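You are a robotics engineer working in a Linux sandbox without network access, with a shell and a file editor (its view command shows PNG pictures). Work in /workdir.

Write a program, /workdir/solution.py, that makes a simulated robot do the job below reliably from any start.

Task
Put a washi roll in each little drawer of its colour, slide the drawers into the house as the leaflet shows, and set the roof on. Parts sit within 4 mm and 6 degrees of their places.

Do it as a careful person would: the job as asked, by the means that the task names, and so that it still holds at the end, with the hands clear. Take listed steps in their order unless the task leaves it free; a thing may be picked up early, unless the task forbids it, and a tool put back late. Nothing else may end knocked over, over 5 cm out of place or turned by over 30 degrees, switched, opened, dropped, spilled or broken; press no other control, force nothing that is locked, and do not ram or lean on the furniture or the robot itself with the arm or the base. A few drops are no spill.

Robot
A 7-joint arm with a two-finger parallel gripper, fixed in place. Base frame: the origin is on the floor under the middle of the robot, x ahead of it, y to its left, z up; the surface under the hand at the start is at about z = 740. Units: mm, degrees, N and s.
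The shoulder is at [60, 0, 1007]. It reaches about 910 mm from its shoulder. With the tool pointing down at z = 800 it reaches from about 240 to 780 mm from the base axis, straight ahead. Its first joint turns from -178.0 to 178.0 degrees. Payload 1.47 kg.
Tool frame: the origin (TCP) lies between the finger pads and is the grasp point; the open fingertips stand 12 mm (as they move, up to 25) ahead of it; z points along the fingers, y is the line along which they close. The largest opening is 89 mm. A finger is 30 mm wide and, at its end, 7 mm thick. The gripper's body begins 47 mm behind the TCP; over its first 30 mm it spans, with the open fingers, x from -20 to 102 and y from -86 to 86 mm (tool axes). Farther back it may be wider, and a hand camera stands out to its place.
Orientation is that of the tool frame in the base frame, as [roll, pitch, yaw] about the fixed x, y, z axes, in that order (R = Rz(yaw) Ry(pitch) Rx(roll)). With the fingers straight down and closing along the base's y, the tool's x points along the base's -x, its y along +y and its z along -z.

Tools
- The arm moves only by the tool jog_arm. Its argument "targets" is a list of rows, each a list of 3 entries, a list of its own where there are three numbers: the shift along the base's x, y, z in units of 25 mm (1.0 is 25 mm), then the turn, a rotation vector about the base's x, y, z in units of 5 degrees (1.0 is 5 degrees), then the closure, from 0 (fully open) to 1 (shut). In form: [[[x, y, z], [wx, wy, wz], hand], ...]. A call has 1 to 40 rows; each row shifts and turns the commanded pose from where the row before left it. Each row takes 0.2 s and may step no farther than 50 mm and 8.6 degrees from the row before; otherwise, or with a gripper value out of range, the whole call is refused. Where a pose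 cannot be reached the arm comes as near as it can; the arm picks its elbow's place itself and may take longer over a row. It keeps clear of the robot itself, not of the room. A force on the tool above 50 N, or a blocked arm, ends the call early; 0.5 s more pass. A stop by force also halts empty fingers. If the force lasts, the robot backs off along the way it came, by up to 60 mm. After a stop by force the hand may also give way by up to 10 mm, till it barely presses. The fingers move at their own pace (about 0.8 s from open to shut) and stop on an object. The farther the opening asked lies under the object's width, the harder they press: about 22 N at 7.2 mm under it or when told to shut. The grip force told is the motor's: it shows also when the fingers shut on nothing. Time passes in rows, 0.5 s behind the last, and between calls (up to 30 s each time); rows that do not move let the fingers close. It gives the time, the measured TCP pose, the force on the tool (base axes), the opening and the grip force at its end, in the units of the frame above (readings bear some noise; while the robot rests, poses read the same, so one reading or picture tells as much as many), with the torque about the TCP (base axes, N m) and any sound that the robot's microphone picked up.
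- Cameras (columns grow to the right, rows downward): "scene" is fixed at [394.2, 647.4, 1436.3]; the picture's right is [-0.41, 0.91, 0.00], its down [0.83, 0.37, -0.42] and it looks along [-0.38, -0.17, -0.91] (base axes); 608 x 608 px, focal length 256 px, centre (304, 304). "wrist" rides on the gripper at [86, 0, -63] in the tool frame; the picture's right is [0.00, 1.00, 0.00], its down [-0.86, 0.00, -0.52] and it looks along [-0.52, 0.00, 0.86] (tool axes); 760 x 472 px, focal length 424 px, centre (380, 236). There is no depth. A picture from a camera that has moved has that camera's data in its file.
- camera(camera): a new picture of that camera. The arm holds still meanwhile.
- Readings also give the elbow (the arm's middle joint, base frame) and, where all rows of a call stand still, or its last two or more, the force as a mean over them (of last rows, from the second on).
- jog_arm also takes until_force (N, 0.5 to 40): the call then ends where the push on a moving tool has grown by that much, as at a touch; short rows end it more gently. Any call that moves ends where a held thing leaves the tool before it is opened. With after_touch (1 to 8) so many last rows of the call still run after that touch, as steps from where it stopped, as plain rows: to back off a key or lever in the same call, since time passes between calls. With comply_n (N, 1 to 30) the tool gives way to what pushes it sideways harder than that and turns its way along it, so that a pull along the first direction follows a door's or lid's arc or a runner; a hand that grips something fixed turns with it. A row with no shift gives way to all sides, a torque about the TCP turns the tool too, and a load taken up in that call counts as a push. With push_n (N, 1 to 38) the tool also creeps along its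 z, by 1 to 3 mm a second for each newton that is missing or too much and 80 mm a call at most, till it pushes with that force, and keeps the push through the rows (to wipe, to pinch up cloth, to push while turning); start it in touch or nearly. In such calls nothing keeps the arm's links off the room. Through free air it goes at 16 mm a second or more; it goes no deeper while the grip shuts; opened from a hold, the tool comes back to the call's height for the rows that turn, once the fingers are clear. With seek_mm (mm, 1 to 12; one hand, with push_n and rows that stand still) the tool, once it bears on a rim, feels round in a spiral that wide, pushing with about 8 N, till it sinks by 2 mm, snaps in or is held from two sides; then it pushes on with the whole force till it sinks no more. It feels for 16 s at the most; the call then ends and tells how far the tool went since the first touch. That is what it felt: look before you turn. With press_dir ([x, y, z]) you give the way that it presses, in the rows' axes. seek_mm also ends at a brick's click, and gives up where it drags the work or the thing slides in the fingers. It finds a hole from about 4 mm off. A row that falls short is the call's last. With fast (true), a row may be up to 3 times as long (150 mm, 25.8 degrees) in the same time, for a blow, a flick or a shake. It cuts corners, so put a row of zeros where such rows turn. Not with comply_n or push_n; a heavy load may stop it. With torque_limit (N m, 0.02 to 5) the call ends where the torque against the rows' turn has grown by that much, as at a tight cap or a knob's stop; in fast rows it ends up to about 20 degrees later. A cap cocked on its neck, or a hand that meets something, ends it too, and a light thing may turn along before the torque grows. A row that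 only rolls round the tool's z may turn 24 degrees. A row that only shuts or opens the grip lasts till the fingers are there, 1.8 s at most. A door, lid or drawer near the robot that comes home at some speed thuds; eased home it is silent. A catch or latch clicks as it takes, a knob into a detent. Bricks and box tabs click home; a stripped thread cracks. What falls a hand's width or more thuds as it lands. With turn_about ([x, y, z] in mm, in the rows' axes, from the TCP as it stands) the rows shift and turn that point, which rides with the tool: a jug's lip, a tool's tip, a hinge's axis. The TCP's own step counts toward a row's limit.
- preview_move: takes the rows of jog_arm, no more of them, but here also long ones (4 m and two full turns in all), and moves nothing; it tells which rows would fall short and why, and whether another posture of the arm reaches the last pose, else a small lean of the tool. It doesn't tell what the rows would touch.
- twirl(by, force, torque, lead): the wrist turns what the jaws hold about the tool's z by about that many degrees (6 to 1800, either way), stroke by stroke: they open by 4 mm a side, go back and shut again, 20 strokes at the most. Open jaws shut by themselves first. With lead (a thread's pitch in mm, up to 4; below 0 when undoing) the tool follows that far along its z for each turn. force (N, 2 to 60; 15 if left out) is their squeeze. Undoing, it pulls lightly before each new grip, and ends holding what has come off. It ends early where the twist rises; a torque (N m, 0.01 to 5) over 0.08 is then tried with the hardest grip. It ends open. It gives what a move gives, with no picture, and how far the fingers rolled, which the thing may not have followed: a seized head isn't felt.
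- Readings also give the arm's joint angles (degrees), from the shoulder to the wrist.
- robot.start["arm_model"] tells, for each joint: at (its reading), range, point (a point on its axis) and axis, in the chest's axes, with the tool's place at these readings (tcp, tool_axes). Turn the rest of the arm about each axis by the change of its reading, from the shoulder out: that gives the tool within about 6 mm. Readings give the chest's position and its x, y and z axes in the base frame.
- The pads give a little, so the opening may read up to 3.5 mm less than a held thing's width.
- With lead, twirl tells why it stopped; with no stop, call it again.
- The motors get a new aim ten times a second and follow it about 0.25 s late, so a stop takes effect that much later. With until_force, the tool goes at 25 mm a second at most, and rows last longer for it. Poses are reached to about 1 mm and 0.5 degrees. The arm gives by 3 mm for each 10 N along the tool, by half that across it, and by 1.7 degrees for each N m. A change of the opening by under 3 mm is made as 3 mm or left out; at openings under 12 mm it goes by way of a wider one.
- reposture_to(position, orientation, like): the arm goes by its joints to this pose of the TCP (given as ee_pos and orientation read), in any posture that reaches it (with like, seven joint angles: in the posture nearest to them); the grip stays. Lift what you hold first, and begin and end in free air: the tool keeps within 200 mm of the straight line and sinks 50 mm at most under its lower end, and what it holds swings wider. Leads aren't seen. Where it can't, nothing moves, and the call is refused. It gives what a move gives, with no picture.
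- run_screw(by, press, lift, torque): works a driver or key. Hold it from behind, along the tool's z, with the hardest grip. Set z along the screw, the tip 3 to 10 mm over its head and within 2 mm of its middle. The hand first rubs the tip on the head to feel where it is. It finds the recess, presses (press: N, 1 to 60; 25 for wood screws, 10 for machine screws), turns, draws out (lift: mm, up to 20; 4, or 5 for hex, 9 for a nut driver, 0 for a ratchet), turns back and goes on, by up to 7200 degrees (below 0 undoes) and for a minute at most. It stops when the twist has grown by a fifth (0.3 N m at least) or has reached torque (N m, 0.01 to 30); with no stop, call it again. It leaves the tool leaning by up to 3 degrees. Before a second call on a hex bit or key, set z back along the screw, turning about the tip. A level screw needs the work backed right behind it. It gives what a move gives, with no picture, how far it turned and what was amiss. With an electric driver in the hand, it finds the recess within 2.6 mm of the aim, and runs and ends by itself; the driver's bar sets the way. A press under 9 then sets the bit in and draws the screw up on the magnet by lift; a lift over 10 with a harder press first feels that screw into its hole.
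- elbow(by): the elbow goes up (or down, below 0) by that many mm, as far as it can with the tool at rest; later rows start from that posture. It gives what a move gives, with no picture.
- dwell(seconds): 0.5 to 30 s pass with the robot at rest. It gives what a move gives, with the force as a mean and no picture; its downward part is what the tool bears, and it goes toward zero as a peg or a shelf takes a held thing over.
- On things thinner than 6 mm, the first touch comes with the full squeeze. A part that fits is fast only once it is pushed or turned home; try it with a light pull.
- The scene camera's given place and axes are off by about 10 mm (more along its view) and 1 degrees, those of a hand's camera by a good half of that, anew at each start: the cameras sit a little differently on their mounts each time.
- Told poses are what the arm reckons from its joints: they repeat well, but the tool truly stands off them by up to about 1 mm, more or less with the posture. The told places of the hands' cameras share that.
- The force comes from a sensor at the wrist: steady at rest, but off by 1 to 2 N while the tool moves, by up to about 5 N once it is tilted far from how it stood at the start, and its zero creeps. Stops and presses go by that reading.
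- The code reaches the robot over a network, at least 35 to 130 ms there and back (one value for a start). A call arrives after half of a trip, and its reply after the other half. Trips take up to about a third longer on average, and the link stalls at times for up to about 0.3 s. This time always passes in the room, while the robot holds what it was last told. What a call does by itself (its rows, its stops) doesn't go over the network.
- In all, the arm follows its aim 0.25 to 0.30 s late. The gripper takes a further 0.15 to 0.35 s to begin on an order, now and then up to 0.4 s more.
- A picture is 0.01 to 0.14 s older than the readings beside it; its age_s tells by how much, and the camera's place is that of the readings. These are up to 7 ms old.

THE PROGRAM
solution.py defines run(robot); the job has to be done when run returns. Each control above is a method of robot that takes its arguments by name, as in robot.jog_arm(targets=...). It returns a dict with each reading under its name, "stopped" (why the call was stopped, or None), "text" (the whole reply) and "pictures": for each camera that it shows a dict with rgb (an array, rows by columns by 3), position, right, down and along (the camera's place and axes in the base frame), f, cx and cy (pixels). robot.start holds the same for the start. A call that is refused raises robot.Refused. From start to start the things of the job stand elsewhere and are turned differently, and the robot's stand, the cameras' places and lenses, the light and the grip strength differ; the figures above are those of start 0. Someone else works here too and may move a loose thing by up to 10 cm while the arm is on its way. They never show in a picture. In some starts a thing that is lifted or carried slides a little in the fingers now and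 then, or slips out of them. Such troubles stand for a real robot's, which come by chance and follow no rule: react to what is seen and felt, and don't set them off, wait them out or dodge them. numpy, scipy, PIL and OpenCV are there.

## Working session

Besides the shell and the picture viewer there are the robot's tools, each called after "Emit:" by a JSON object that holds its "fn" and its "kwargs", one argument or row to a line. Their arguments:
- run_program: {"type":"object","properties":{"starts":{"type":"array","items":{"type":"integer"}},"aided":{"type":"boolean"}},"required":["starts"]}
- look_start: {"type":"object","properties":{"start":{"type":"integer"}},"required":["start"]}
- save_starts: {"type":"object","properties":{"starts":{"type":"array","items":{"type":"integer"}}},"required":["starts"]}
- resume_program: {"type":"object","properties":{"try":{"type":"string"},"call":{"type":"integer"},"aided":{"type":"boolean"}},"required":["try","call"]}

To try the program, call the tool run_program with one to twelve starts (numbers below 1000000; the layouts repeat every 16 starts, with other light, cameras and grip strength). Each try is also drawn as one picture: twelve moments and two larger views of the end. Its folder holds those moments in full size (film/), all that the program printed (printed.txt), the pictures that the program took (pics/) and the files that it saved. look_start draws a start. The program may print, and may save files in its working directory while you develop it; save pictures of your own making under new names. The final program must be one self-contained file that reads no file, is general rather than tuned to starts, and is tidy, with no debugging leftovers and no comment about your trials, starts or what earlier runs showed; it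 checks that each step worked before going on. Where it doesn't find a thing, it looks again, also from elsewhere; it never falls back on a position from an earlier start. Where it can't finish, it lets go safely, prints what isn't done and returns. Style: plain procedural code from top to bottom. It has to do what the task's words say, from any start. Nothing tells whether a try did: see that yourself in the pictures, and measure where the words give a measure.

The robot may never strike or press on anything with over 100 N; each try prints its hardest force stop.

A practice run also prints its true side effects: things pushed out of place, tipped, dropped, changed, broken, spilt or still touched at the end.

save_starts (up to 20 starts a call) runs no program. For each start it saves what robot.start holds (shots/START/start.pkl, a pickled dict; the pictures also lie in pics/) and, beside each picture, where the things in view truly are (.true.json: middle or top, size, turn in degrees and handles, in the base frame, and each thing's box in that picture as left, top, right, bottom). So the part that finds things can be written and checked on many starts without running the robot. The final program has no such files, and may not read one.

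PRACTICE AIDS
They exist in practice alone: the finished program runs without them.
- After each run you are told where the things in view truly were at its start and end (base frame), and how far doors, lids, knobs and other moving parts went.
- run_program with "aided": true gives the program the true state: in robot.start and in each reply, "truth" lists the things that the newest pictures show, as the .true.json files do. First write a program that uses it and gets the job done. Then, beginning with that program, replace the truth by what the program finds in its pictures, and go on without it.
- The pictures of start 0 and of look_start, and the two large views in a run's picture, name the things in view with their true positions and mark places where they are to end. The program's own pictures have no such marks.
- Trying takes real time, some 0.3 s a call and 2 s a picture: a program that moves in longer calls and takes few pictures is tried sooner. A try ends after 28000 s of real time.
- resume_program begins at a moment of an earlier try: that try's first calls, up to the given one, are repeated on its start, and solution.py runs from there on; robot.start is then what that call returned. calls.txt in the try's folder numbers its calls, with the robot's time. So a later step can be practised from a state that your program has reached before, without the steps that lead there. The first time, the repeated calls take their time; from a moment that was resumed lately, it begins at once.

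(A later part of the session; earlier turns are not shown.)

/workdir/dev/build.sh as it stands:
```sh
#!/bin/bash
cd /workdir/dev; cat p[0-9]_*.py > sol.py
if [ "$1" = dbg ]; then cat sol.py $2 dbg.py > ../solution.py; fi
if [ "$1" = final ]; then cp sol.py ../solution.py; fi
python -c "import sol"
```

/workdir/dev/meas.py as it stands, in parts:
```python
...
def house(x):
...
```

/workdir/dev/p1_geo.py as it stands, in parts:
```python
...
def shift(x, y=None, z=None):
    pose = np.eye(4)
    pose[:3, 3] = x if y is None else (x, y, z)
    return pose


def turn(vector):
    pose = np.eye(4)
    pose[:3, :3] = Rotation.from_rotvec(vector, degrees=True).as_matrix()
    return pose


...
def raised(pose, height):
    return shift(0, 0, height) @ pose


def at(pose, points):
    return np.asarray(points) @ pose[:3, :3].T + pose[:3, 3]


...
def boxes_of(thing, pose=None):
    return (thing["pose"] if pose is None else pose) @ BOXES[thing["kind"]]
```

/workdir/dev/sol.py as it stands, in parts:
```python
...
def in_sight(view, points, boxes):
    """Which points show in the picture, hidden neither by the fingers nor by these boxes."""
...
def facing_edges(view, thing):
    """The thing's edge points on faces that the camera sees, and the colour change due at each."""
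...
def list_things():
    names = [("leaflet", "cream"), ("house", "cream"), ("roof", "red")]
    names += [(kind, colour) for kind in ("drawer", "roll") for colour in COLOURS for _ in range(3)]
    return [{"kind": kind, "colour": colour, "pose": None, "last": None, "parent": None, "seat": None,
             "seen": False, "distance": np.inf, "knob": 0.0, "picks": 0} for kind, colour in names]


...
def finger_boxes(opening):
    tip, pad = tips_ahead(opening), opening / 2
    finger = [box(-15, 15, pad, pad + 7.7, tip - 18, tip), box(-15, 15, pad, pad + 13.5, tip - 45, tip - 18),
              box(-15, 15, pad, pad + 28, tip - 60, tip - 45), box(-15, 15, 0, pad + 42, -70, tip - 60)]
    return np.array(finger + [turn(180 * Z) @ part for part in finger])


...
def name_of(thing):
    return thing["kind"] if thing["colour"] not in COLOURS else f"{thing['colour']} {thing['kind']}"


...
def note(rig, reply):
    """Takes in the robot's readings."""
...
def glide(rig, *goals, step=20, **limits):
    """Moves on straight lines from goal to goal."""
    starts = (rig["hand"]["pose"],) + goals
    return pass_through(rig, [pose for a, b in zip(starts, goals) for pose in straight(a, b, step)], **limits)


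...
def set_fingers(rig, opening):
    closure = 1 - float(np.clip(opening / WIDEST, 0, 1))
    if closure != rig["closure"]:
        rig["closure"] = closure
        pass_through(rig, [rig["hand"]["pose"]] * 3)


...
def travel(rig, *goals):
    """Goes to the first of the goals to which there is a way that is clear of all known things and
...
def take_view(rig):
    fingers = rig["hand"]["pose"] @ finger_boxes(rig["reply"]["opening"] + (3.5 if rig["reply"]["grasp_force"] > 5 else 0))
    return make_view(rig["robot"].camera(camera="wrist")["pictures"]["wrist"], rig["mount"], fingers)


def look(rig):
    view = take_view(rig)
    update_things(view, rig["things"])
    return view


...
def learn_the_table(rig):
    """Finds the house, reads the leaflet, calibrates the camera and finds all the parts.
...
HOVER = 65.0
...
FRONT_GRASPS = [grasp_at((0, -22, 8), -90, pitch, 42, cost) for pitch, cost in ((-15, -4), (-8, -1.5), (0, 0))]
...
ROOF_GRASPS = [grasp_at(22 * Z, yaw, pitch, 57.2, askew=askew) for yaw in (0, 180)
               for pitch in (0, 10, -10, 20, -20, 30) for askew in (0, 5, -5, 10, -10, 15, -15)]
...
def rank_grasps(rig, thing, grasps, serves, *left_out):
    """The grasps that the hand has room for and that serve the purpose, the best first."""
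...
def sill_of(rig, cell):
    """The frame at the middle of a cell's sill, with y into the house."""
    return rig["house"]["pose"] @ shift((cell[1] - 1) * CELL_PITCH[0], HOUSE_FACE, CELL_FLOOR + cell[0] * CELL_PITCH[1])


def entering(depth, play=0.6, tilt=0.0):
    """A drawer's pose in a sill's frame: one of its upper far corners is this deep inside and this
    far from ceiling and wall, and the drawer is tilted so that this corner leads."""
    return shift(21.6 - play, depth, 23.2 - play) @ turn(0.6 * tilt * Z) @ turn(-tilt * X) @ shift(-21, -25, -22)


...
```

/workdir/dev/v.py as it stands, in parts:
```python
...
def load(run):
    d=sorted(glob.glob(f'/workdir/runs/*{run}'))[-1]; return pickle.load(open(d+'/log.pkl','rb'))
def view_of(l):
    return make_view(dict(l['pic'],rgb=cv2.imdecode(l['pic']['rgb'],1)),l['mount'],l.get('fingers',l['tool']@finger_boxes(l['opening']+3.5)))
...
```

Emit:
{"fn": "run_program", "kwargs": {
  "starts": [48,33,38,42]
}}

```text
start 48: the program ran to its end; ended at 1676 s after 996 calls; force stops 0; side effects: none; picture: runs/014_start48/film.png
truly, at the start (base frame, mm): drawer house middle [172.0, 600.0, 789.0], turned -29.0 degrees; teal matchbox tray middle [-209.0, 467.0, 757.0], turned 111.0 degrees; teal washi roll middle [477.0, 493.0, 753.0], turned 105.0 degrees; yellow matchbox tray middle [-4.0, 496.0, 757.0], turned 176.0 degrees; yellow washi roll middle [432.0, 406.0, 751.0], turned 91.0 degrees; pink matchbox tray middle [-96.0, 646.0, 757.0], turned -1.0 degrees; pink washi roll middle [530.0, 625.0, 753.0], turned -95.0 degrees; yellow matchbox tray middle [-248.0, 543.0, 757.0], turned 79.0 degrees; yellow washi roll middle [368.0, 595.0, 753.0], turned 124.0 degrees; pink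 matchbox tray middle [-176.0, 647.0, 757.0], turned -1.0 degrees; pink washi roll middle [563.0, 441.0, 753.0], turned -111.0 degrees; teal matchbox tray middle [-118.0, 448.0, 757.0], turned -83.0 degrees; teal washi roll middle [539.0, 492.0, 753.0], turned -170.0 degrees; pink matchbox tray middle [-98.0, 551.0, 757.0], turned -1.0 degrees; pink washi roll middle [495.0, 403.0, 751.0], turned -106.0 degrees; teal matchbox tray middle [-16.0, 403.0, 757.0], turned 107.0 degrees
truly, at the end (base frame, mm): drawer house middle [176.0, 607.0, 789.0], turned -25.0 degrees; teal matchbox tray middle [560.0, 445.0, 757.0], turned -139.0 degrees; yellow matchbox tray middle [-137.0, 562.0, 757.0], turned 155.0 degrees; yellow washi roll middle [-63.0, 520.0, 755.0], turned -66.0 degrees; pink matchbox tray middle [-124.0, 431.0, 757.0], turned -67.0 degrees; pink washi roll middle [-136.0, 655.0, 755.0], turned -118.0 degrees; yellow matchbox tray middle [-252.0, 549.0, 757.0], turned 166.0 degrees; yellow washi roll middle [-141.0, 549.0, 755.0], turned 140.0 degrees; pink matchbox tray middle [-142.0, 650.0, 757.0], turned -73.0 degrees; pink washi roll middle [-119.0, 433.0, 755.0], turned -118.0 degrees; teal washi roll middle [564.0, 441.0, 755.0], turned 11.0 degrees; teal matchbox tray middle [-27.0, 404.0, 757.0], turned -124.0 degrees; teal washi roll middle [-15.0, 397.0, 755.0], turned -68.0 degrees; yellow matchbox tray middle [-56.0, 530.0, 757.0], turned 148.0 degrees; yellow washi roll middle [-253.0, 544.0, 755.0], turned -117.0 degrees; card roof middle [419.0, 569.0, 772.0], turned 58.0 degrees
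 aske [-0.8, -1.3, 1.0] ['glide:711', 'put_down:1080', 'g:1452', 'make_room:1101']
STOP 231 stopped in row 7: the force on the tool changed by as much as was aske [-1.1, -1.8, 0.9] ['glide:711', 'put_down:1080', 'g:1452', 'make_room:1101']
STOP 236 stopped in row 7: the force on the tool changed by as much as was aske [-0.8, -1.9, 0.5] ['glide:711', 'put_down:1080', 'g:1452', 'make_room:1101']
STOP 241 stopped in row 7: the force on the tool changed by as much as was aske [-0.8, -2.0, 1.5] ['glide:711', 'put_down:1080', 'g:1452', 'make_room:1101']
STOP 246 stopped in row 7: the force on the tool changed by as much as was aske [-0.7, -1.3, 1.1] ['glide:711', 'put_down:1080', 'g:1452', 'make_room:1101']
STOP 251 stopped in row 7: the force on the tool changed by as much as was aske [-1.1, -1.6, 1.0] ['glide:711', 'put_down:1080', 'g:1452', 'make_room:1101']
STOP 256 stopped in row 7: the force on the tool changed by as much as was aske [-0.7, -1.3, 1.4] ['glide:711', 'put_down:1080', 'g:1452', 'make_room:1101']
STOP 261 stopped in row 7: the force on the tool changed by as much as was aske [-1.0, -1.6, 1.4] ['glide:711', 'put_down:1080', 'g:1452', 'make_room:1101']
STOP 266 stopped in row 7: the force on the tool changed by as much as was aske [-0.8, -1.4, 1.3] ['glide:711', 'put_down:1080', 'g:1452', 'make_room:1101']
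STOP 271 stopped in row 7: the force on the tool changed by as much as was aske [-0.9, -1.2, 1.7] ['glide:711', 'put_down:1080', 'g:1452', 'make_room:1101']
STOP 276 stopped in row 7: the force on the tool changed by as much as was aske [-0.8, -1.5, 1.3] ['glide:711', 'put_down:1080', 'g:1452', 'make_room:1101']
[278] Trouble: the yellow drawer isn't where it was.
STOP 282 stopped in row 7: the force on the tool changed by as much as was aske [-0.5, -1.8, 1.7] ['glide:711', 'put_down:1080', 'g:1452', 'make_room:1101']
STOP 287 stopped in row 7: the force on the tool changed by as much as was aske [-0.5, -1.5, 1.5] ['glide:711', 'put_down:1080', 'g:1452', 'make_room:1101']
[288] Trouble: there is no way to get at the yellow drawer.
[288] Trouble: there is no way to get at the yellow drawer.
[288] Trouble: there is no way to get at the yellow drawer.
[288] Trouble: there is no way to get at the yellow drawer.
[288] Trouble: there is no way to get at the yellow drawer.
[288] Trouble: there is no way to get at the yellow drawer.
Not done: 0 drawers lack their rolls, 7 aren't in the house, and the roof isn't on.
pictures 288 clock 1671.7 real 1709

start 33: the program ran to its end; ended at 1436 s after 786 calls; force stops 0; side effects: chest yellow0 broken; chest pink0 broken; chest yellow1 broken; chest teal1 broken; chest yellow2 broken; picture: runs/014_start33/film.png
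truly, at the start (base frame, mm): drawer house middle [147.0, 558.0, 789.0], turned -45.0 degrees; teal matchbox tray middle [-143.0, 422.0, 757.0], turned 178.0 degrees; teal washi roll middle [392.0, 468.0, 753.0], turned -66.0 degrees; yellow matchbox tray middle [10.0, 494.0, 757.0], turned -65.0 degrees; yellow washi roll middle [504.0, 544.0, 753.0], turned -35.0 degrees; pink matchbox tray middle [-92.0, 601.0, 757.0], turned 43.0 degrees; pink washi roll middle [369.0, 561.0, 753.0], turned -96.0 degrees; yellow matchbox tray middle [-85.0, 427.0, 757.0], turned 1.0 degrees; yellow washi roll middle [615.0, 439.0, 753.0], turned -171.0 degrees; pink matchbox tray middle [-178.0, 593.0, 757.0], turned -86.0 degrees; pink washi roll middle [342.0, 361.0, 753.0], turned 167.0 degrees; teal matchbox tray middle [-9.0, 658.0, 757.0], turned 93.0 degrees; teal washi roll middle [613.0, 536.0, 753.0], turned 37.0 degrees; pink matchbox tray middle [-79.0, 504.0, 757.0], turned 9.0 degrees; pink washi roll middle [568.0, 345.0, 751.0], turned 161.0 degrees; teal matchbox tray middle [3.0, 383.0, 757.0], turned -42.0 degrees
truly, at the end (base frame, mm): drawer house middle [141.0, 554.0, 789.0], turned -50.0 degrees; teal matchbox tray middle [-144.0, 423.0, 757.0], turned 178.0 degrees; teal washi roll middle [7.0, 387.0, 755.0], turned -30.0 degrees; yellow matchbox tray middle [397.0, 470.0, 757.0], turned 100.0 degrees; yellow washi roll middle [384.0, 468.0, 755.0], turned -172.0 degrees; pink matchbox tray middle [-85.0, 562.0, 757.0], turned 150.0 degrees; pink washi roll middle [-90.0, 549.0, 755.0], turned 50.0 degrees; yellow matchbox tray middle [-68.0, 406.0, 757.0], turned 153.0 degrees; yellow washi roll middle [500.0, 418.0, 755.0], turned -126.0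 degrees; pink matchbox tray middle [-175.0, 549.0, 757.0], turned -112.0 degrees; pink washi roll middle [-38.0, 497.0, 755.0], turned 15.0 degrees; teal washi roll middle [-144.0, 417.0, 755.0], turned 112.0 degrees; pink matchbox tray middle [-30.0, 507.0, 757.0], turned 146.0 degrees; pink washi roll middle [-162.0, 545.0, 755.0], turned -149.0 degrees; teal matchbox tray middle [3.0, 383.0, 757.0], turned -42.0 degrees; yellow matchbox tray middle [514.0, 419.0, 757.0], turned 88.0 degrees
d by as much as was aske [-0.2, -0.1, -0.1] ['glide:711', 'put_down:1080', 'g:1452', 'recover:1374']
[112] Trouble: the pink drawer doesn't go into its cell.
STOP 114 stopped in row 7: the force on the tool changed by as much as was aske [-0.1, -0.3, 0.8] ['glide:711', 'put_down:1080', 'g:1452', 'recover:1374']
[129] Trouble: the pink drawer doesn't go into its cell.
STOP 131 stopped in row 7: the force on the tool changed by as much as was aske [-0.3, 0.0, 0.1] ['glide:711', 'put_down:1080', 'g:1452', 'recover:1374']
STOP 134 stopped in row 4: the force on the tool changed by as much as was aske [0.3, 0.3, 0.7] ['glide:711', 'pick:1040', 'slide_in:1225', 'g:1452']
[134] Trouble: the fingers met something.
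[154] Trouble: the yellow drawer doesn't go into its cell.
STOP 156 stopped in row 7: the force on the tool changed by as much as was aske [-0.4, 0.6, 0.7] ['glide:711', 'put_down:1080', 'g:1452', 'recover:1374']
[159] Trouble: the yellow drawer doesn't hold what it should.
[177] Trouble: the pink drawer doesn't go into its cell.
STOP 179 stopped in row 7: the force on the tool changed by as much as was aske [-0.4, 0.0, 0.1] ['glide:711', 'put_down:1080', 'g:1452', 'recover:1374']
[181] Trouble: the pink drawer isn't where it was.
[184] Trouble: the pink drawer isn't where it was.
STOP 186 stopped in row 5: the force on the tool changed by as much as was aske [0.0, 0.3, 0.8] ['glide:711', 'pick:1040', 'slide_in:1225', 'g:1452']
[186] Trouble: the fingers met something.
[187] Trouble: something is in the way.
[190] Trouble: the house can't be reached with the drawer.
STOP 191 stopped in row 7: the force on the tool changed by as much as was aske [-0.2, 0.4, -0.3] ['glide:711', 'put_down:1080', 'g:1452', 'recover:1374']
[193] Trouble: the pink drawer isn't where it was.
[196] Trouble: the pink drawer isn't where it was.
[210] Trouble: the yellow drawer doesn't go into its cell.
STOP 212 stopped in row 7: the force on the tool changed by as much as was aske [0.0, -0.1, 0.6] ['glide:711', 'put_down:1080', 'g:1452', 'recover:1374']
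[233] Trouble: the yellow drawer doesn't go into its cell.
STOP 235 stopped in row 7: the force on the tool changed by as much as was aske [-0.4, 0.7, 0.4] ['glide:711', 'put_down:1080', 'g:1452', 'recover:1374']
[237] Trouble: the pink drawer isn't where it was.
[238] Trouble: the pink drawer isn't where it was.
Not done: 0 drawers lack their rolls, 8 aren't in the house, and the roof isn't on.
pictures 238 clock 1432.8 real 1613

start 38: the program ran to its end; ended at 434 s after 262 calls; force stops 0; side effects: none; picture: runs/014_start38/film.png
truly, at the start (base frame, mm): drawer house middle [167.0, 455.0, 789.0], turned -126.0 degrees; teal washi roll middle [330.0, 290.0, 752.0], turned 56.0 degrees; yellow matchbox tray middle [-72.0, 447.0, 757.0], turned 0.0 degrees; yellow washi roll middle [406.0, 288.0, 752.0], turned -153.0 degrees; pink matchbox tray middle [-153.0, 542.0, 757.0], turned 0.0 degrees; pink washi roll middle [263.0, 362.0, 753.0], turned 128.0 degrees; yellow matchbox tray middle [-317.0, 322.0, 756.0], turned 113.0 degrees; yellow washi roll middle [491.0, 487.0, 753.0], turned -15.0 degrees; pink washi roll middle [364.0, 384.0, 753.0], turned -125.0 degrees; teal matchbox tray middle [-79.0, 593.0, 757.0], turned 20.0 degrees; teal washi roll middle [260.0, 479.0, 751.0], turned 80.0 degrees; pink washi roll middle [459.0, 406.0, 753.0], turned -177.0 degrees; teal washi roll middle [540.0, 344.0, 753.0], turned -81.0 degrees; yellow washi roll middle [509.0, 436.0, 753.0], turned -170.0 degrees; card roof middle [433.0, 598.0, 771.0], turned -174.0 degrees; drawer house parts board middle [408.0, 443.0, 743.0], turned -1.0 degrees
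truly, at the end (base frame, mm): drawer house middle [167.0, 455.0, 789.0], turned -126.0 degrees; teal matchbox tray middle [-198.0, 323.0, 757.0], turned 113.0 degrees; yellow matchbox tray middle [-72.0, 447.0, 757.0], turned 0.0 degrees; yellow washi roll middle [-73.0, 452.0, 755.0], turned -88.0 degrees; yellow matchbox tray middle [-317.0, 322.0, 756.0], turned 113.0 degrees; teal washi roll middle [-49.0, 318.0, 755.0], turned -148.0 degrees; teal matchbox tray middle [-52.0, 321.0, 757.0], turned -130.0 degrees; teal washi roll middle [-126.0, 319.0, 753.0], turned 43.0 degrees; card roof middle [433.0, 598.0, 771.0], turned -174.0 degrees; drawer house parts board middle [-172.0, 447.0, 743.0], turned 0.0 degrees
truly, parts that move: carton front wall turns from 90 (shut) to 0 (open) degrees: 0 at the start, 0 to 0 on the way, 0 at the end
[62] Trouble: the arm was stopped on its way.
[66] Trouble: the fingers met something.
[68] Trouble: the fingers met something.
[70] Trouble: the fingers met something.
[72] Trouble: the fingers met something.
[74] Trouble: the fingers met something.
[76] Trouble: the fingers met something.
Not done: 2 drawers lack their rolls, 9 aren't in the house, and the roof isn't on.
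pictures 76 clock 430.9 real 314

start 42: the program ran to its end; ended at 2146 s after 1071 calls; force stops 0; side effects: chest yellow0 broken; picture: runs/014_start42/film.png
truly, at the start (base frame, mm): drawer house middle [179.0, 518.0, 789.0], turned -152.0 degrees; teal matchbox tray middle [-176.0, 373.0, 757.0], turned -94.0 degrees; teal washi roll middle [469.0, 344.0, 753.0], turned -154.0 degrees; yellow matchbox tray middle [32.0, 464.0, 757.0], turned -9.0 degrees; yellow washi roll middle [567.0, 530.0, 753.0], turned -173.0 degrees; pink matchbox tray middle [-65.0, 566.0, 757.0], turned 63.0 degrees; pink washi roll middle [477.0, 427.0, 753.0], turned 142.0 degrees; yellow matchbox tray middle [-237.0, 470.0, 756.0], turned -177.0 degrees; yellow washi roll middle [631.0, 369.0, 753.0], turned 114.0 degrees; pink matchbox tray middle [-143.0, 590.0, 757.0], turned -4.0 degrees; pink washi roll middle [571.0, 411.0, 753.0], turned -112.0 degrees; teal matchbox tray middle [30.0, 622.0, 757.0], turned -174.0 degrees; teal washi roll middle [388.0, 643.0, 751.0], turned -104.0 degrees; pink matchbox tray middle [-80.0, 471.0, 757.0], turned -55.0 degrees; pink washi roll middle [369.0, 478.0, 751.0], turned -114.0 degrees; teal matchbox tray middle [6.0, 373.0, 757.0], turned 131.0 degrees
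truly, at the end (base frame, mm): drawer house middle [179.0, 516.0, 789.0], turned -151.0 degrees; teal matchbox tray middle [474.0, 344.0, 757.0], turned 85.0 degrees; teal washi roll middle [7.0, 364.0, 755.0], turned 6.0 degrees; yellow matchbox tray middle [28.0, 474.0, 757.0], turned -132.0 degrees; yellow washi roll middle [-158.0, 476.0, 755.0], turned 60.0 degrees; yellow matchbox tray middle [-19.0, 550.0, 757.0], turned 146.0 degrees; yellow washi roll middle [-28.0, 540.0, 755.0], turned 179.0 degrees; pink matchbox tray middle [-143.0, 590.0, 757.0], turned -4.0 degrees; pink washi roll middle [-143.0, 595.0, 755.0], turned -57.0 degrees; pink matchbox tray middle [-74.0, 478.0, 757.0], turned 152.0 degrees; pink washi roll middle [-81.0, 466.0, 755.0], turned 137.0 degrees; teal matchbox tray middle [-5.0, 372.0, 757.0], turned -126.0 degrees; teal washi roll middle [460.0, 345.0, 755.0], turned 100.0 degrees; yellow matchbox tray middle [-156.0, 490.0, 757.0], turned 159.0 degrees; yellow washi roll middle [38.0, 464.0, 755.0], turned 26.0 degrees; card roof middle [473.0, 577.0, 772.0], turned 83.0 degrees
as aske [-0.2, -0.3, 1.3] ['glide:711', 'put_down:1080', 'g:1452', 'recover:1374']
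[140] Trouble: the yellow drawer isn't where it was.
[160] Trouble: the pink drawer doesn't go into its cell.
STOP 162 stopped in row 7: the force on the tool changed by as much as was aske [0.2, -0.6, 1.1] ['glide:711', 'put_down:1080', 'g:1452', 'recover:1374']
[186] Trouble: the yellow drawer doesn't go into its cell.
STOP 188 stopped in row 7: the force on the tool changed by as much as was aske [-0.3, -0.6, 0.7] ['glide:711', 'put_down:1080', 'g:1452', 'recover:1374']
[190] Trouble: the teal drawer isn't where it was.
[191] Trouble: the yellow drawer isn't where it was.
[207] Trouble: the teal drawer doesn't go into its cell.
STOP 209 stopped in row 7: the force on the tool changed by as much as was aske [-0.5, -0.2, 1.3] ['glide:711', 'put_down:1080', 'g:1452', 'recover:1374']
[230] Trouble: the yellow drawer doesn't go into its cell.
STOP 232 stopped in row 7: the force on the tool changed by as much as was aske [-0.1, -0.4, 0.6] ['glide:711', 'put_down:1080', 'g:1452', 'recover:1374']
[238] Trouble: the yellow drawer doesn't sit right in the fingers.
STOP 239 stopped in row 7: the force on the tool changed by as much as was aske [-0.3, 0.6, 0.8] ['glide:711', 'put_down:1080', 'g:1452', 'recover:1374']
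[245] Trouble: the yellow drawer doesn't sit right in the fingers.
STOP 246 stopped in row 7: the force on the tool changed by as much as was aske [0.4, -0.6, 0.9] ['glide:711', 'put_down:1080', 'g:1452', 'recover:1374']
[263] Trouble: the teal drawer doesn't go into its cell.
STOP 265 stopped in row 7: the force on the tool changed by as much as was aske [0.3, -0.6, 0.7] ['glide:711', 'put_down:1080', 'g:1452', 'recover:1374']
[284] Trouble: the teal drawer doesn't go into its cell.
STOP 286 stopped in row 7: the force on the tool changed by as much as was aske [-0.5, 0.2, 0.6] ['glide:711', 'put_down:1080', 'g:1452', 'recover:1374']
[307] Trouble: the yellow drawer doesn't go into its cell.
STOP 309 stopped in row 7: the force on the tool changed by as much as was aske [0.2, -0.3, 0.8] ['glide:711', 'put_down:1080', 'g:1452', 'recover:1374']
[325] Trouble: the teal drawer doesn't go into its cell.
STOP 327 stopped in row 7: the force on the tool changed by as much as was aske [-0.1, -0.3, 0.6] ['glide:711', 'put_down:1080', 'g:1452', 'recover:1374']
Not done: 0 drawers lack their rolls, 8 aren't in the house, and the roof isn't on.
pictures 328 clock 2146.4 real 3294
```

```bash
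cd /workdir/runs; grep -v "^STOP.*put_down" 014_start33/printed.txt | head -12 | cut -c1-200; head -48 014_start33/trace.txt; grep -i -n "sound\|crack\|crunch\|broke" 014_start33/calls.txt | head; sed -n 300,303p 014_start33/calls.txt | cut -c1-300
```

```text
[45] Trouble: something is in the way.
[78] Trouble: the house can't be reached with the drawer.
[112] Trouble: the pink drawer doesn't go into its cell.
[129] Trouble: the pink drawer doesn't go into its cell.
STOP 134 stopped in row 4: the force on the tool changed by as much as was aske [0.3, 0.3, 0.7] ['glide:711', 'pick:1040', 'slide_in:1225', 'g:1452']
[134] Trouble: the fingers met something.
[154] Trouble: the yellow drawer doesn't go into its cell.
[159] Trouble: the yellow drawer doesn't hold what it should.
[177] Trouble: the pink drawer doesn't go into its cell.
[181] Trouble: the pink drawer isn't where it was.
[184] Trouble: the pink drawer isn't where it was.
STOP 186 stopped in row 5: the force on the tool changed by as much as was aske [0.0, 0.3, 0.8] ['glide:711', 'pick:1040', 'slide_in:1225', 'g:1452']
15-15 lose pink roll [367. 561. 749.]
19-19 lose yellow drawer [-89. 429. 746.]
14-19 fill teal [-0.3  0.1  2.5]
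20-25 fill pink [ 0.5 -0.3  2.3]
26-31 fill pink [-0.3 -0.2  2.1]
32-37 fill yellow [ 0.4 -1.   2.3]
38-43 fill teal [-0.5  0.2  2.5]
46-51 fill yellow [-0.1  0.3  2.6]
52-57 fill teal [-0.2  0.4  2.5]
58-63 fill pink [ 0.5 -1.   2.3]
64-69 fill yellow [0.6 0.5 2.3]
72-73 house_stands True 6 [147.2 558.6 739.8] -45.5
74-74 lose house [147. 559. 740.]
73-74 house_stands False 4 None
75-76 house_stands True 6 [147.3 558.4 740. ] -45.4
77-77 lose house [147. 558. 740.]
76-77 house_stands False 4 None
78-80 put_down yellow drawer
83-84 house_stands True 6 [145.3 559.8 739.8] 134.7
84-85 house_stands True 4 [145.3 559.5 739.8] 134.6
85-86 advance False [140.2 555.  739.9] 130.5 [0.13, 0.21, -0.71]
87-87 lose house [140. 555. 740.]
86-87 house_stands False 6 None
89-89 lose house [142. 553. 740.]
88-89 house_stands False 6 None
90-91 house_stands True 6 [142.5 553.3 739.3] -49.6
91-92 house_stands True 4 [142.3 553.6 739.6] -49.7
92-93 advance True [141.5 554.2 739.9] -50.3 [-0.25, -0.36, 1.24]
93-94 advance True [141.2 554.2 739.8] -50.1 [0.04, 0.04, -0.73]
80-94 slide_in teal (0, 0)
94-95 house_stands True 25 [141.1 554.  739.7] -50.2
95-95 stands_out (0, 0) 25.5
95-96 house_stands True 25 [141.2 554.1 739.3] -50.2
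96-96 stands_out (0, 0) -0.5
99-100 house_stands True 6 [141.3 554.6 739.3] -50.1
101-101 lose house [141. 555. 739.]
100-101 house_stands False 4 None
103-103 lose house [141. 554. 740.]
102-103 house_stands False 6 None
105-105 lose house [141. 554. 740.]
104-105 house_stands False 6 None
106-107 house_stands True 6 [141.3 554.5 739.5] -50.2
108-108 lose house [141. 555. 739.]
107-108 house_stands False 4 None
110-110 lose house [141. 554. 740.]
109-110 house_stands False 6 None
112-112 lose house [141. 554. 740.]
111-112 house_stands False 6 None
300 517.5 s jog_arm
301 517.5 s camera
302 519.6 s jog_arm
303 519.7 s camera
```

```bash
cd /workdir/runs; grep -v "^STOP.*put_down" 014_start48/printed.txt | head -12 | cut -c1-200; sed -n 8,45p 014_start48/trace.txt; cat 014_start48/previews.txt | cut -c1-300 | head -5
```

```text
[84] Trouble: the house can't be reached with the drawer.
[106] Trouble: the teal drawer doesn't go into its cell.
[149] Trouble: the house can't be reached with the drawer.
[195] Trouble: the arm was stopped on its way.
[278] Trouble: the yellow drawer isn't where it was.
[288] Trouble: there is no way to get at the yellow drawer.
[288] Trouble: there is no way to get at the yellow drawer.
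[288] Trouble: there is no way to get at the yellow drawer.
[288] Trouble: there is no way to get at the yellow drawer.
[288] Trouble: there is no way to get at the yellow drawer.
[288] Trouble: there is no way to get at the yellow drawer.
Not done: 0 drawers lack their rolls, 7 aren't in the house, and the roof isn't on.
56-56 lose teal drawer [-215.  463.  744.]
52-57 fill yellow [-0.4  0.   2.3]
58-63 fill teal [0.1 0.4 2.5]
67-69 put_down roof
70-75 fill pink [-0.8 -0.   2. ]
78-79 house_stands True 6 [173.3 600.7 739.1] -28.8
80-80 lose house [173. 601. 739.]
79-80 house_stands False 4 None
81-82 house_stands True 6 [173.  600.9 739.4] -28.7
83-83 lose house [173. 601. 739.]
82-83 house_stands False 4 None
84-86 put_down yellow drawer
89-90 house_stands True 6 [170.6 601.3 739.4] 151.6
91-91 lose house [171. 601. 739.]
90-91 house_stands False 4 None
92-93 house_stands True 6 [173.9 601.1 738.9] -28.7
94-94 lose house [174. 601. 739.]
93-94 house_stands False 4 None
95-96 house_stands True 6 [173.5 600.9 739. ] -28.7
97-97 lose house [173. 601. 739.]
96-97 house_stands False 4 None
98-99 house_stands True 6 [173.8 600.6 738.9] -28.4
100-100 lose house [174. 601. 739.]
99-100 house_stands False 4 None
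101-102 house_stands True 6 [170.4 601.3 739.2] 151.5
103-103 lose house [170. 601. 739.]
102-103 house_stands False 4 None
104-105 house_stands True 6 [170.4 601.3 739.3] 151.3
106-106 lose house [170. 601. 739.]
105-106 house_stands False 4 None
106-109 put_down teal drawer
112-113 house_stands True 6 [170.6 601.2 739.3] 151.3
114-114 lose house [171. 601. 739.]
113-114 house_stands False 4 None
115-116 house_stands True 6 [170.6 601.4 739.2] 151.4
117-117 lose house [171. 601. 739.]
116-117 house_stands False 4 None
118-119 house_stands True 6 [173.6 601.  738.8] -28.8
192 [430. 113. 974.   0.  -0.  30.] [114.8, -25.6, -2.1, 152.7, -2.9, 22.9, 2.4] -> [630. 120. 840.  90.   1.   0.] n=16 would fall short: row 6, 7, 8, 9, 10, 11, 12, 13, 14, 15, 16 (row 6: the arm would meet the robot's body; short by 9.0 mm and 4.0 degrees; another posture of the arm reaches the l
192 [430. 113. 974.   0.  -0.  30.] [114.8, -25.6, -2.1, 152.7, -2.9, 22.9, 2.4] -> [630. 120. 840.  90.   1.   0.] n=30 would fall short: row 23 (row 23: the arm would meet the robot's body; short by 30.0 mm and 1.0 degrees; another posture of the arm reaches the last pose)
192 [430. 113. 974.   0.  -0.  30.] [114.8, -25.6, -2.1, 152.7, -2.9, 22.9, 2.4] -> [630. 120. 840.  90.   1.   0.] n=30 would fall short: row 22, 23, 24, 25, 26, 27, 28, 29, 30 (row 22: the arm would meet the robot's body; short by 30.0 mm and 0.0 degrees; another posture of the arm reaches the las
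192 [430. 113. 974.   0.  -0.  30.] [114.8, -25.6, -2.1, 152.7, -2.9, 22.9, 2.4] -> [630. 120. 840.  90.   1.   0.] n=32 would fall short: row 27 (row 27: the arm would meet the robot's body; short by 11.0 mm and 0.0 degrees; another posture of the arm reaches the last pose)
192 [430. 113. 974.   0.  -0.  30.] [114.8, -25.6, -2.1, 152.7, -2.9, 22.9, 2.4] -> [630. 120. 840. -90.  -1.  -0.] n=18 would fall short: row 7 (row 7: the arm would meet the robot's body; short by 4.0 mm and 2.0 degrees; another posture of the arm reaches the last pose)
```

```bash
cd /workdir/dev; python v.py 33 71-74 83-86 96-97 sc=0.5 nc=4; cp t.png t1.png; python v.py 42 list | grep -n "check_hold.*pick" | cut -c1-150 | tail -22
```

```text
30:29 143.2 check_hold:1009<pick:1047<fill:1121<g:1452 [566  58 813  -2 -14   6] o 29.6 f [0.3, 0.0, -0.3]
36:35 177.1 check_hold:1009<pick:1047<fill:1121<g:1452 [534  40 817  -5   0   0] o 29.2 f [-0.5, -0.6, 0.2]
42:41 210.5 check_hold:1009<pick:1047<fill:1121<g:1452 [598  46 816   1   0   0] o 29.6 f [-0.2, -0.3, -0.2]
48:47 246.1 check_hold:1009<pick:1047<fill:1121<g:1452 [729  46 816   1   0  12] o 29.6 f [0.0, -0.4, -0.5]
54:53 285.6 check_hold:1009<pick:1047<fill:1121<g:1452 [655  39 816  -6   0   0] o 29.6 f [-0.1, 0.1, -0.4]
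60:59 324.1 check_hold:1009<pick:1047<fill:1121<g:1452 [723  39 816  -6   0  12] o 30.0 f [-0.1, 0.0, -0.1]
66:65 371.5 check_hold:1009<pick:1047<fill:1121<g:1452 [588  51 817   0   0   0] o 29.2 f [0.1, -0.1, -0.1]
72:71 415.1 check_hold:1009<pick:1047<fill:1121<g:1452 [680  33 816   3   0   0] o 29.6 f [0.2, -0.1, -0.1]
77:76 450.8 check_hold:1009<pick:1047<slide_in:1225<g:1452 [640  93 815  -3   0  -1] o 39.2 f [-0.4, 0.0, -0.1]
100:99 602.3 check_hold:1009<pick:1047<slide_in:1225<g:1452 [ 444   94  815 -167    0  -15] o 37.6 f [-0.4, -0.2, 0.1]
123:122 765.7 check_hold:1009<pick:1047<slide_in:1225<g:1452 [390  96 814  55   0 -15] o 38.4 f [-0.2, 0.2, 0.0]
143:142 911.6 check_hold:1009<pick:1047<slide_in:1225<g:1452 [ 487  108  815 -106    0    0] o 38.8 f [-0.5, -0.2, 0.2]
166:165 1061.5 check_hold:1009<pick:1047<slide_in:1225<g:1452 [566 101 814 127   0 -15] o 38.8 f [-0.3, -0.5, 0.1]
175:174 1130.0 check_hold:1009<pick:1047<slide_in:1225<g:1452 [ 524  114  815 -152    0    0] o 38.8 f [0.4, -0.1, -0.1]
194:193 1270.2 check_hold:1009<pick:1047<slide_in:1225<g:1452 [457 125 814 -52   0 -14] o 38.0 f [0.0, -0.5, -0.1]
213:212 1410.6 check_hold:1009<pick:1047<slide_in:1225<g:1452 [578 122 813  30 -14 -16] o 39.2 f [0.2, 0.3, -0.4]
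236:235 1552.1 check_hold:1009<pick:1047<slide_in:1225<g:1452 [569  97 812  44   0 -12] o 39.2 f [-0.1, 0.0, -0.4]
243:242 1584.9 check_hold:1009<pick:1047<slide_in:1225<g:1452 [567  97 812  42   1 -12] o 39.2 f [-0.3, 0.0, -0.5]
250:249 1620.8 check_hold:1009<pick:1047<slide_in:1225<g:1452 [416 109 811  42   0 -15] o 39.2 f [0.0, 0.2, -0.3]
269:268 1759.2 check_hold:1009<pick:1047<slide_in:1225<g:1452 [550  42 810 -43   0 -16] o 38.0 f [-0.2, 0.1, -0.4]
290:289 1886.6 check_hold:1009<pick:1047<slide_in:1225<g:1452 [549 113 811  43   0 -15] o 38.4 f [0.1, -0.3, -0.4]
313:312 2010.9 check_hold:1009<pick:1047<slide_in:1225<g:1452 [391 101 811 -43   0 -16] o 38.4 f [-0.3, -0.2, -0.2]
```

View /workdir/dev/t1.png

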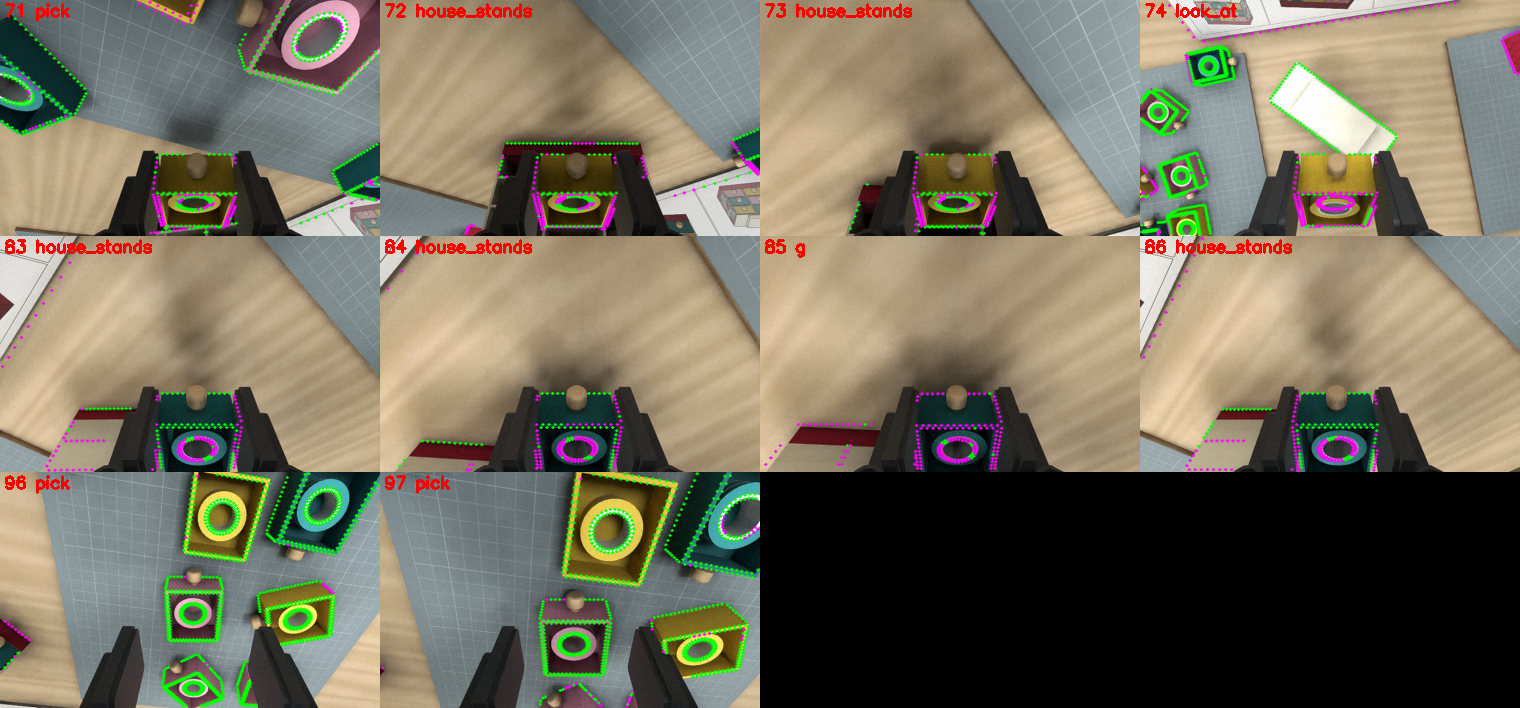

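```bash
cd /workdir/dev; cat > g.py <<'E'
from v import *
for run in sys.argv[1:]:
    L=load(run); print(run); cur=None
    for i,l in enumerate(L):
        held=[(k,t) for k,t in enumerate(l['before']) if t['parent']==-1 and t['kind']=='drawer']
        if held:
            k,t=held[0]
            if cur is None:
                t2=l.get('after',l['before'])[k]
                cur=[i,k,t['colour'],L[i-1]['before'][k]['pose'][:2,3].round(),inv(t2['seat'])[:3,3].round(),l['clock'],[]]
            cur[-1].append(l['opening']); end=l['clock']
        elif cur:
            print(*cur[:5],'held',round(end-cur[5]),'s',cur[-1][0],min(cur[-1]),cur[-1][-1]); cur=None
E
python g.py 33 42 48 | awk 'NR<62'
```

```text
33
71 7 yellow [ 16. 497.] [  1. -29.  32.] held 45 s 38.1 38.1 38.1
82 5 teal [-14. 658.] [ -0. -22.  32.] held 66 s 38.1 38.1 38.1
98 10 pink [-80. 510.] [  0. -23.  32.] held 80 s 38.4 38.4 38.4
117 9 pink [-96. 605.] [  0. -22.  33.] held 69 s 38.1 38.1 38.1
136 8 yellow [-163.  501.] [ -0. -29.  32.] held 109 s 37.6 37.6 37.6
164 11 pink [-172.  594.] [  1. -23.  32.] held 86 s 38.1 38.1 38.1
189 10 pink [-35. 498.] [ -0. -16.  26.] held 3 s 38.1 38.1 38.1
198 6 yellow [-85. 433.] [  0. -22.  32.] held 83 s 38.1 38.1 38.1
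215 8 yellow [498. 419.] [ -0. -21.  28.] held 140 s 37.6 37.6 37.6
42
76 5 teal [ 30. 616.] [ -0. -23.  33.] held 124 s 39.2 39.2 39.2
99 6 yellow [ 33. 470.] [ -0. -28.  32.] held 140 s 37.6 37.6 37.6
122 4 teal [  1. 370.] [ -0. -28.  31.] held 113 s 38.4 38.4 38.4
142 9 pink [-76. 474.] [  1. -22.  32.] held 124 s 38.8 38.8 38.8
165 10 pink [-70. 569.] [  0. -28.  32.] held 31 s 38.8 38.8 38.8
174 7 yellow [-150.  501.] [  0. -22.  33.] held 102 s 38.8 38.8 38.8
193 3 teal [-171.  373.] [  0. -29.  30.] held 114 s 38.0 38.0 38.0
212 8 yellow [-235.  465.] [ -0. -28.  31.] held 121 s 39.2 39.2 39.2
235 8 yellow [-26. 542.] [ -0. -24.  29.] held 13 s 39.2 39.2 39.2
242 8 yellow [-25. 541.] [  0. -28.  31.] held 13 s 39.2 39.2 39.2
249 5 teal [-88. 367.] [ -1. -23.  28.] held 113 s 39.2 38.8 38.8
268 3 teal [468. 336.] [ -0. -21.  28.] held 102 s 38.0 38.0 38.0
289 7 yellow [-160.  486.] [ -0. -23.  28.] held 100 s 38.4 38.4 38.4
312 4 teal [  6. 365.] [ -0. -22.  28.] held 129 s 38.4 38.4 38.4
48
77 6 yellow [ -4. 491.] [ -0. -28.  31.] held 55 s 39.6 39.6 39.6
88 3 teal [-21. 402.] [ -0. -22.  32.] held 116 s 39.9 39.9 39.9
111 4 teal [-111.  449.] [  1. -22.  32.] held 95 s 39.6 39.6 39.6
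132 9 pink [-98. 556.] [ -0. -29.  31.] held 52 s 39.9 39.9 39.9
145 7 yellow [-178.  558.] [  0. -28.  31.] held 26 s 39.9 39.9 39.9
153 6 yellow [478. 490.] [-1.  1. 31.] held 9 s 39.6 39.6 39.6
158 7 yellow [-99. 479.] [ 0.  1. 29.] held 6 s 39.9 39.9 39.9
163 8 yellow [-253.  545.] [-0. -1. 31.] held 7 s 39.9 39.9 39.9
168 10 pink [-96. 651.] [-0.  0. 31.] held 4 s 39.9 39.9 39.9
173 5 teal [-213.  466.] [-0.  1. 31.] held 8 s 40.9 40.9 40.9
178 6 yellow [-144.  552.] [ 0. -3. 27.] held 2 s 39.6 39.6 39.6
183 11 pink [-176.  653.] [  0. -18.  31.] held 5 s 39.9 39.9 39.9
188 7 yellow [-61. 525.] [-0.  1. 30.] held 6 s 40.3 40.3 40.3
194 8 yellow [-251.  546.] [  0. -17.  28.] held 10 s 39.3 39.3 39.3
199 5 teal [-216.  466.] [ 0. -0. 30.] held 11 s 39.9 39.9 39.9
204 11 pink [-140.  652.] [ 0. -1. 30.] held 2 s 39.9 39.9 39.9
209 6 yellow [-150.  560.] [ 1.  2. 29.] held 7 s 39.6 39.6 39.6
214 7 yellow [-58. 525.] [ 1.  1. 30.] held 5 s 40.3 40.3 40.3
219 8 yellow [-255.  541.] [-0.  3. 28.] held 2 s 39.3 39.3 39.3
224 11 pink [-138.  652.] [ 0. -1. 29.] held 2 s 39.9 39.9 39.9
229 6 yellow [-158.  557.] [ 0.  3. 27.] held 2 s 39.6 39.6 39.6
234 7 yellow [-60. 526.] [-0.  2. 28.] held 2 s 39.9 39.9 39.9
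239 8 yellow [-255.  540.] [-0.  3. 27.] held 2 s 39.3 39.3 39.3
244 11 pink [-138.  652.] [ 0. -0. 30.] held 2 s 39.9 39.9 39.9
249 6 yellow [-141.  554.] [-0.  3. 28.] held 2 s 39.6 39.6 39.6
254 7 yellow [-61. 524.] [-0.  2. 29.] held 2 s 39.9 39.9 39.9
259 8 yellow [-254.  541.] [ 0.  4. 27.] held 5 s 39.3 39.3 39.3
264 11 pink [-139.  652.] [ 0. -2. 29.] held 2 s 39.9 39.9 39.9
269 6 yellow [-141.  554.] [-0.  3. 27.] held 2 s 39.6 39.6 39.6
274 7 yellow [-59. 525.] [ 0.  2. 29.] held 2 s 39.9 39.9 39.9
280 8 yellow [-249.  543.] [ 1.  3. 27.] held 5 s 39.3 39.3 39.3
285 11 pink [-139.  651.] [ 0. -2. 28.] held 2 s 39.9 39.9 39.9
```

```bash
cd /workdir/dev; cat > vis.py <<'E'
from v import *
L=load('33'); l=L[72]; T=list_things(); house=T[1]; house['pose']=shift(300,300,740); d=T[3]
rig={'house':house}
v0=view_of(l); cam=inv(l['tool'])@v0['pose']
def count(dp,seat,extra=0):
    tool=dp@inv(seat)
    v=dict(v0,pose=tool@cam,fingers=tool@finger_boxes(43)); d['pose']=dp
    rows,ch=facing_edges(v,house); k=in_sight(v,at(house['pose'],rows[:,0]),np.concatenate([boxes_of(house),boxes_of(d)]))
    dirs=np.abs(np.cross(rows[k,1],rows[k,2])).argmax(1)
    return '%3d(%2d,%2d)'%(k.sum(),(dirs==0).sum(),(dirs==2).sum())
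for g,name in ((FRONT_GRASPS[0],'p-15'),(FRONT_GRASPS[2],'p0')):
    print(name)
    for cell in ((0,1),(0,0),(1,1),(2,1)):
        S=sill_of(rig,cell)
        print(' ',cell,'-10:',count(S@entering(-10,2,8),g['seat']),' 9:',count(S@entering(9),g['seat']),' 25:',count(S@entering(25),g['seat']))
    S=sill_of(rig,(0,1))
    for depth in (-22,-10):
      for x in (0,45,80):
        print('  depth',depth,'x',x,*[f'zb{zb} '+count(S@shift(x,0,zb-14)@entering(depth),g['seat']) for zb in (60,80,100,120)],' tilt15:',*[count(S@shift(x,0,zb-14)@entering(depth)@turn(15*X),g['seat']) for zb in (60,80,100)])
E
python vis.py; python - <<'E'
import sys,os; os.chdir('/workdir/dev'); sys.path.insert(0,'.')
from v import *
for r in ('014_start48','013_start32'):
    print([l['opening'] for l in load(r) if l['before'][2]['parent']==-1])
E
cat > x_grip.py <<'E'


def run(robot):
    things = list_things()
    rig = {"robot": robot, "things": things, "leaflet": things[0], "house": things[1], "roof": things[2], "hand": {},
           "closure": 0.0, "mount": np.eye(4), "pattern": {1: 1}, "cells": {}, "begun": None}
    note(rig, robot.start)
    rig["leaflet"]["pose"] = shift(0, 2000, 0)
    learn_the_table(rig)
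    for thing, grasps in ((things[3], FRONT_GRASPS), (things[6], FRONT_GRASPS), (things[2], ROOF_GRASPS)):
        ranked = rank_grasps(rig, thing, grasps, lambda seat: True)
        n = travel(rig, *[raised(thing["pose"] @ g["tool"], HOVER) for g in ranked])
        if n is None: continue
        g = ranked[n]; set_fingers(rig, g["opening"]); look(rig)
        out = [(round(g["opening"], 1), rig["reply"]["opening"])]
        set_fingers(rig, g["width"] - 2); out.append(("air", rig["reply"]["opening"], rig["reply"]["grasp_force"])); set_fingers(rig, g["opening"])
        glide(rig, thing["pose"] @ g["tool"], step=10, until_force=6)
        for under in (0, 1, 1.5, 2, 2.5, 3):
            set_fingers(rig, g["width"] - under)
            out.append((under, rig["reply"]["opening"], rig["reply"]["grasp_force"]))
            if under in (1, 2):
                p = rig["hand"]["pose"]; glide(rig, raised(p, 12)); v = take_view(rig); out.append(rig["reply"]["grasp_force"]); glide(rig, p, step=5)
            set_fingers(rig, g["opening"])
        print(name_of(thing), out)
        glide(rig, raised(rig["hand"]["pose"], 60))
E
./build.sh dbg x_grip.py
```

```text
p-15
  (0, 1) -10:  13( 1,12)  9:  34(20,14)  25:  49(29,20)
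  (0, 0) -10:  37(16,21)  9:  56(36,20)  25:  62(39,23)
  (1, 1) -10:  23( 6,17)  9:  72(48,24)  25:  96(58,38)
  (2, 1) -10:  64(37,27)  9: 138(81,53)  25: 174(103,59)
  depth -22 x 0 zb60  50(36,14) zb80  78(44,34) zb100 121(65,56) zb120 178(96,78)  tilt15:  84(54,30) 114(64,50) 165(91,74)
  depth -22 x 45 zb60  75(49,26) zb80 128(70,45) zb100 165(89,63) zb120 208(114,81)  tilt15: 111(70,41) 158(87,58) 200(109,78)
  depth -22 x 80 zb60 102(63,36) zb80 176(98,53) zb100 216(114,65) zb120 236(130,77)  tilt15: 158(83,53) 214(110,68) 241(125,80)
  depth -10 x 0 zb60  61(39,22) zb80  99(57,42) zb100 137(67,69) zb120 200(102,86)  tilt15:  83(45,38) 125(67,58) 185(101,78)
  depth -10 x 45 zb60  83(53,30) zb80 153(87,50) zb100 182(96,73) zb120 219(119,87)  tilt15: 111(65,46) 166(90,63) 208(114,81)
  depth -10 x 80 zb60 116(65,44) zb80 194(103,61) zb100 232(116,79) zb120 257(132,89)  tilt15: 163(81,57) 215(111,72) 251(129,87)
p0
  (0, 1) -10:   3( 0, 3)  9:  14( 3,11)  25:  40(25,15)
  (0, 0) -10:  18(11, 7)  9:  28(13,15)  25:  53(36,17)
  (1, 1) -10:   6( 3, 3)  9:  31(10,21)  25:  78(53,25)
  (2, 1) -10:   8( 5, 3)  9:  76(41,35)  25: 143(89,51)
  depth -22 x 0 zb60   3( 3, 0) zb80   8( 5, 3) zb100  49(38,11) zb120  83(49,34)  tilt15:  28(22, 6)  69(43,26) 110(60,50)
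  depth -22 x 45 zb60  27(17,10) zb80  42(25,17) zb100  94(64,25) zb120 133(76,44)  tilt15:  57(39,18) 109(68,38) 156(85,58)
  depth -22 x 80 zb60  59(33,26) zb80  87(49,38) zb100 140(94,44) zb120 180(108,53)  tilt15:  89(57,32) 149(95,47) 206(111,62)
  depth -10 x 0 zb60  10( 8, 2) zb80  45(35,10) zb100  76(40,36) zb120 124(66,58)  tilt15:  46(35,11)  81(43,38) 129(67,62)
  depth -10 x 45 zb60  44(31,13) zb80  82(57,25) zb100 126(71,47) zb120 170(92,65)  tilt15:  75(52,23) 126(74,46) 174(95,66)
  depth -10 x 80 zb60  75(48,27) zb80 115(76,39) zb100 149(95,48) zb120 202(116,60)  tilt15:  99(62,35) 166(95,58) 218(112,72)
[56.1, 56.1]
[56.0, 56.0, 56.0]
```

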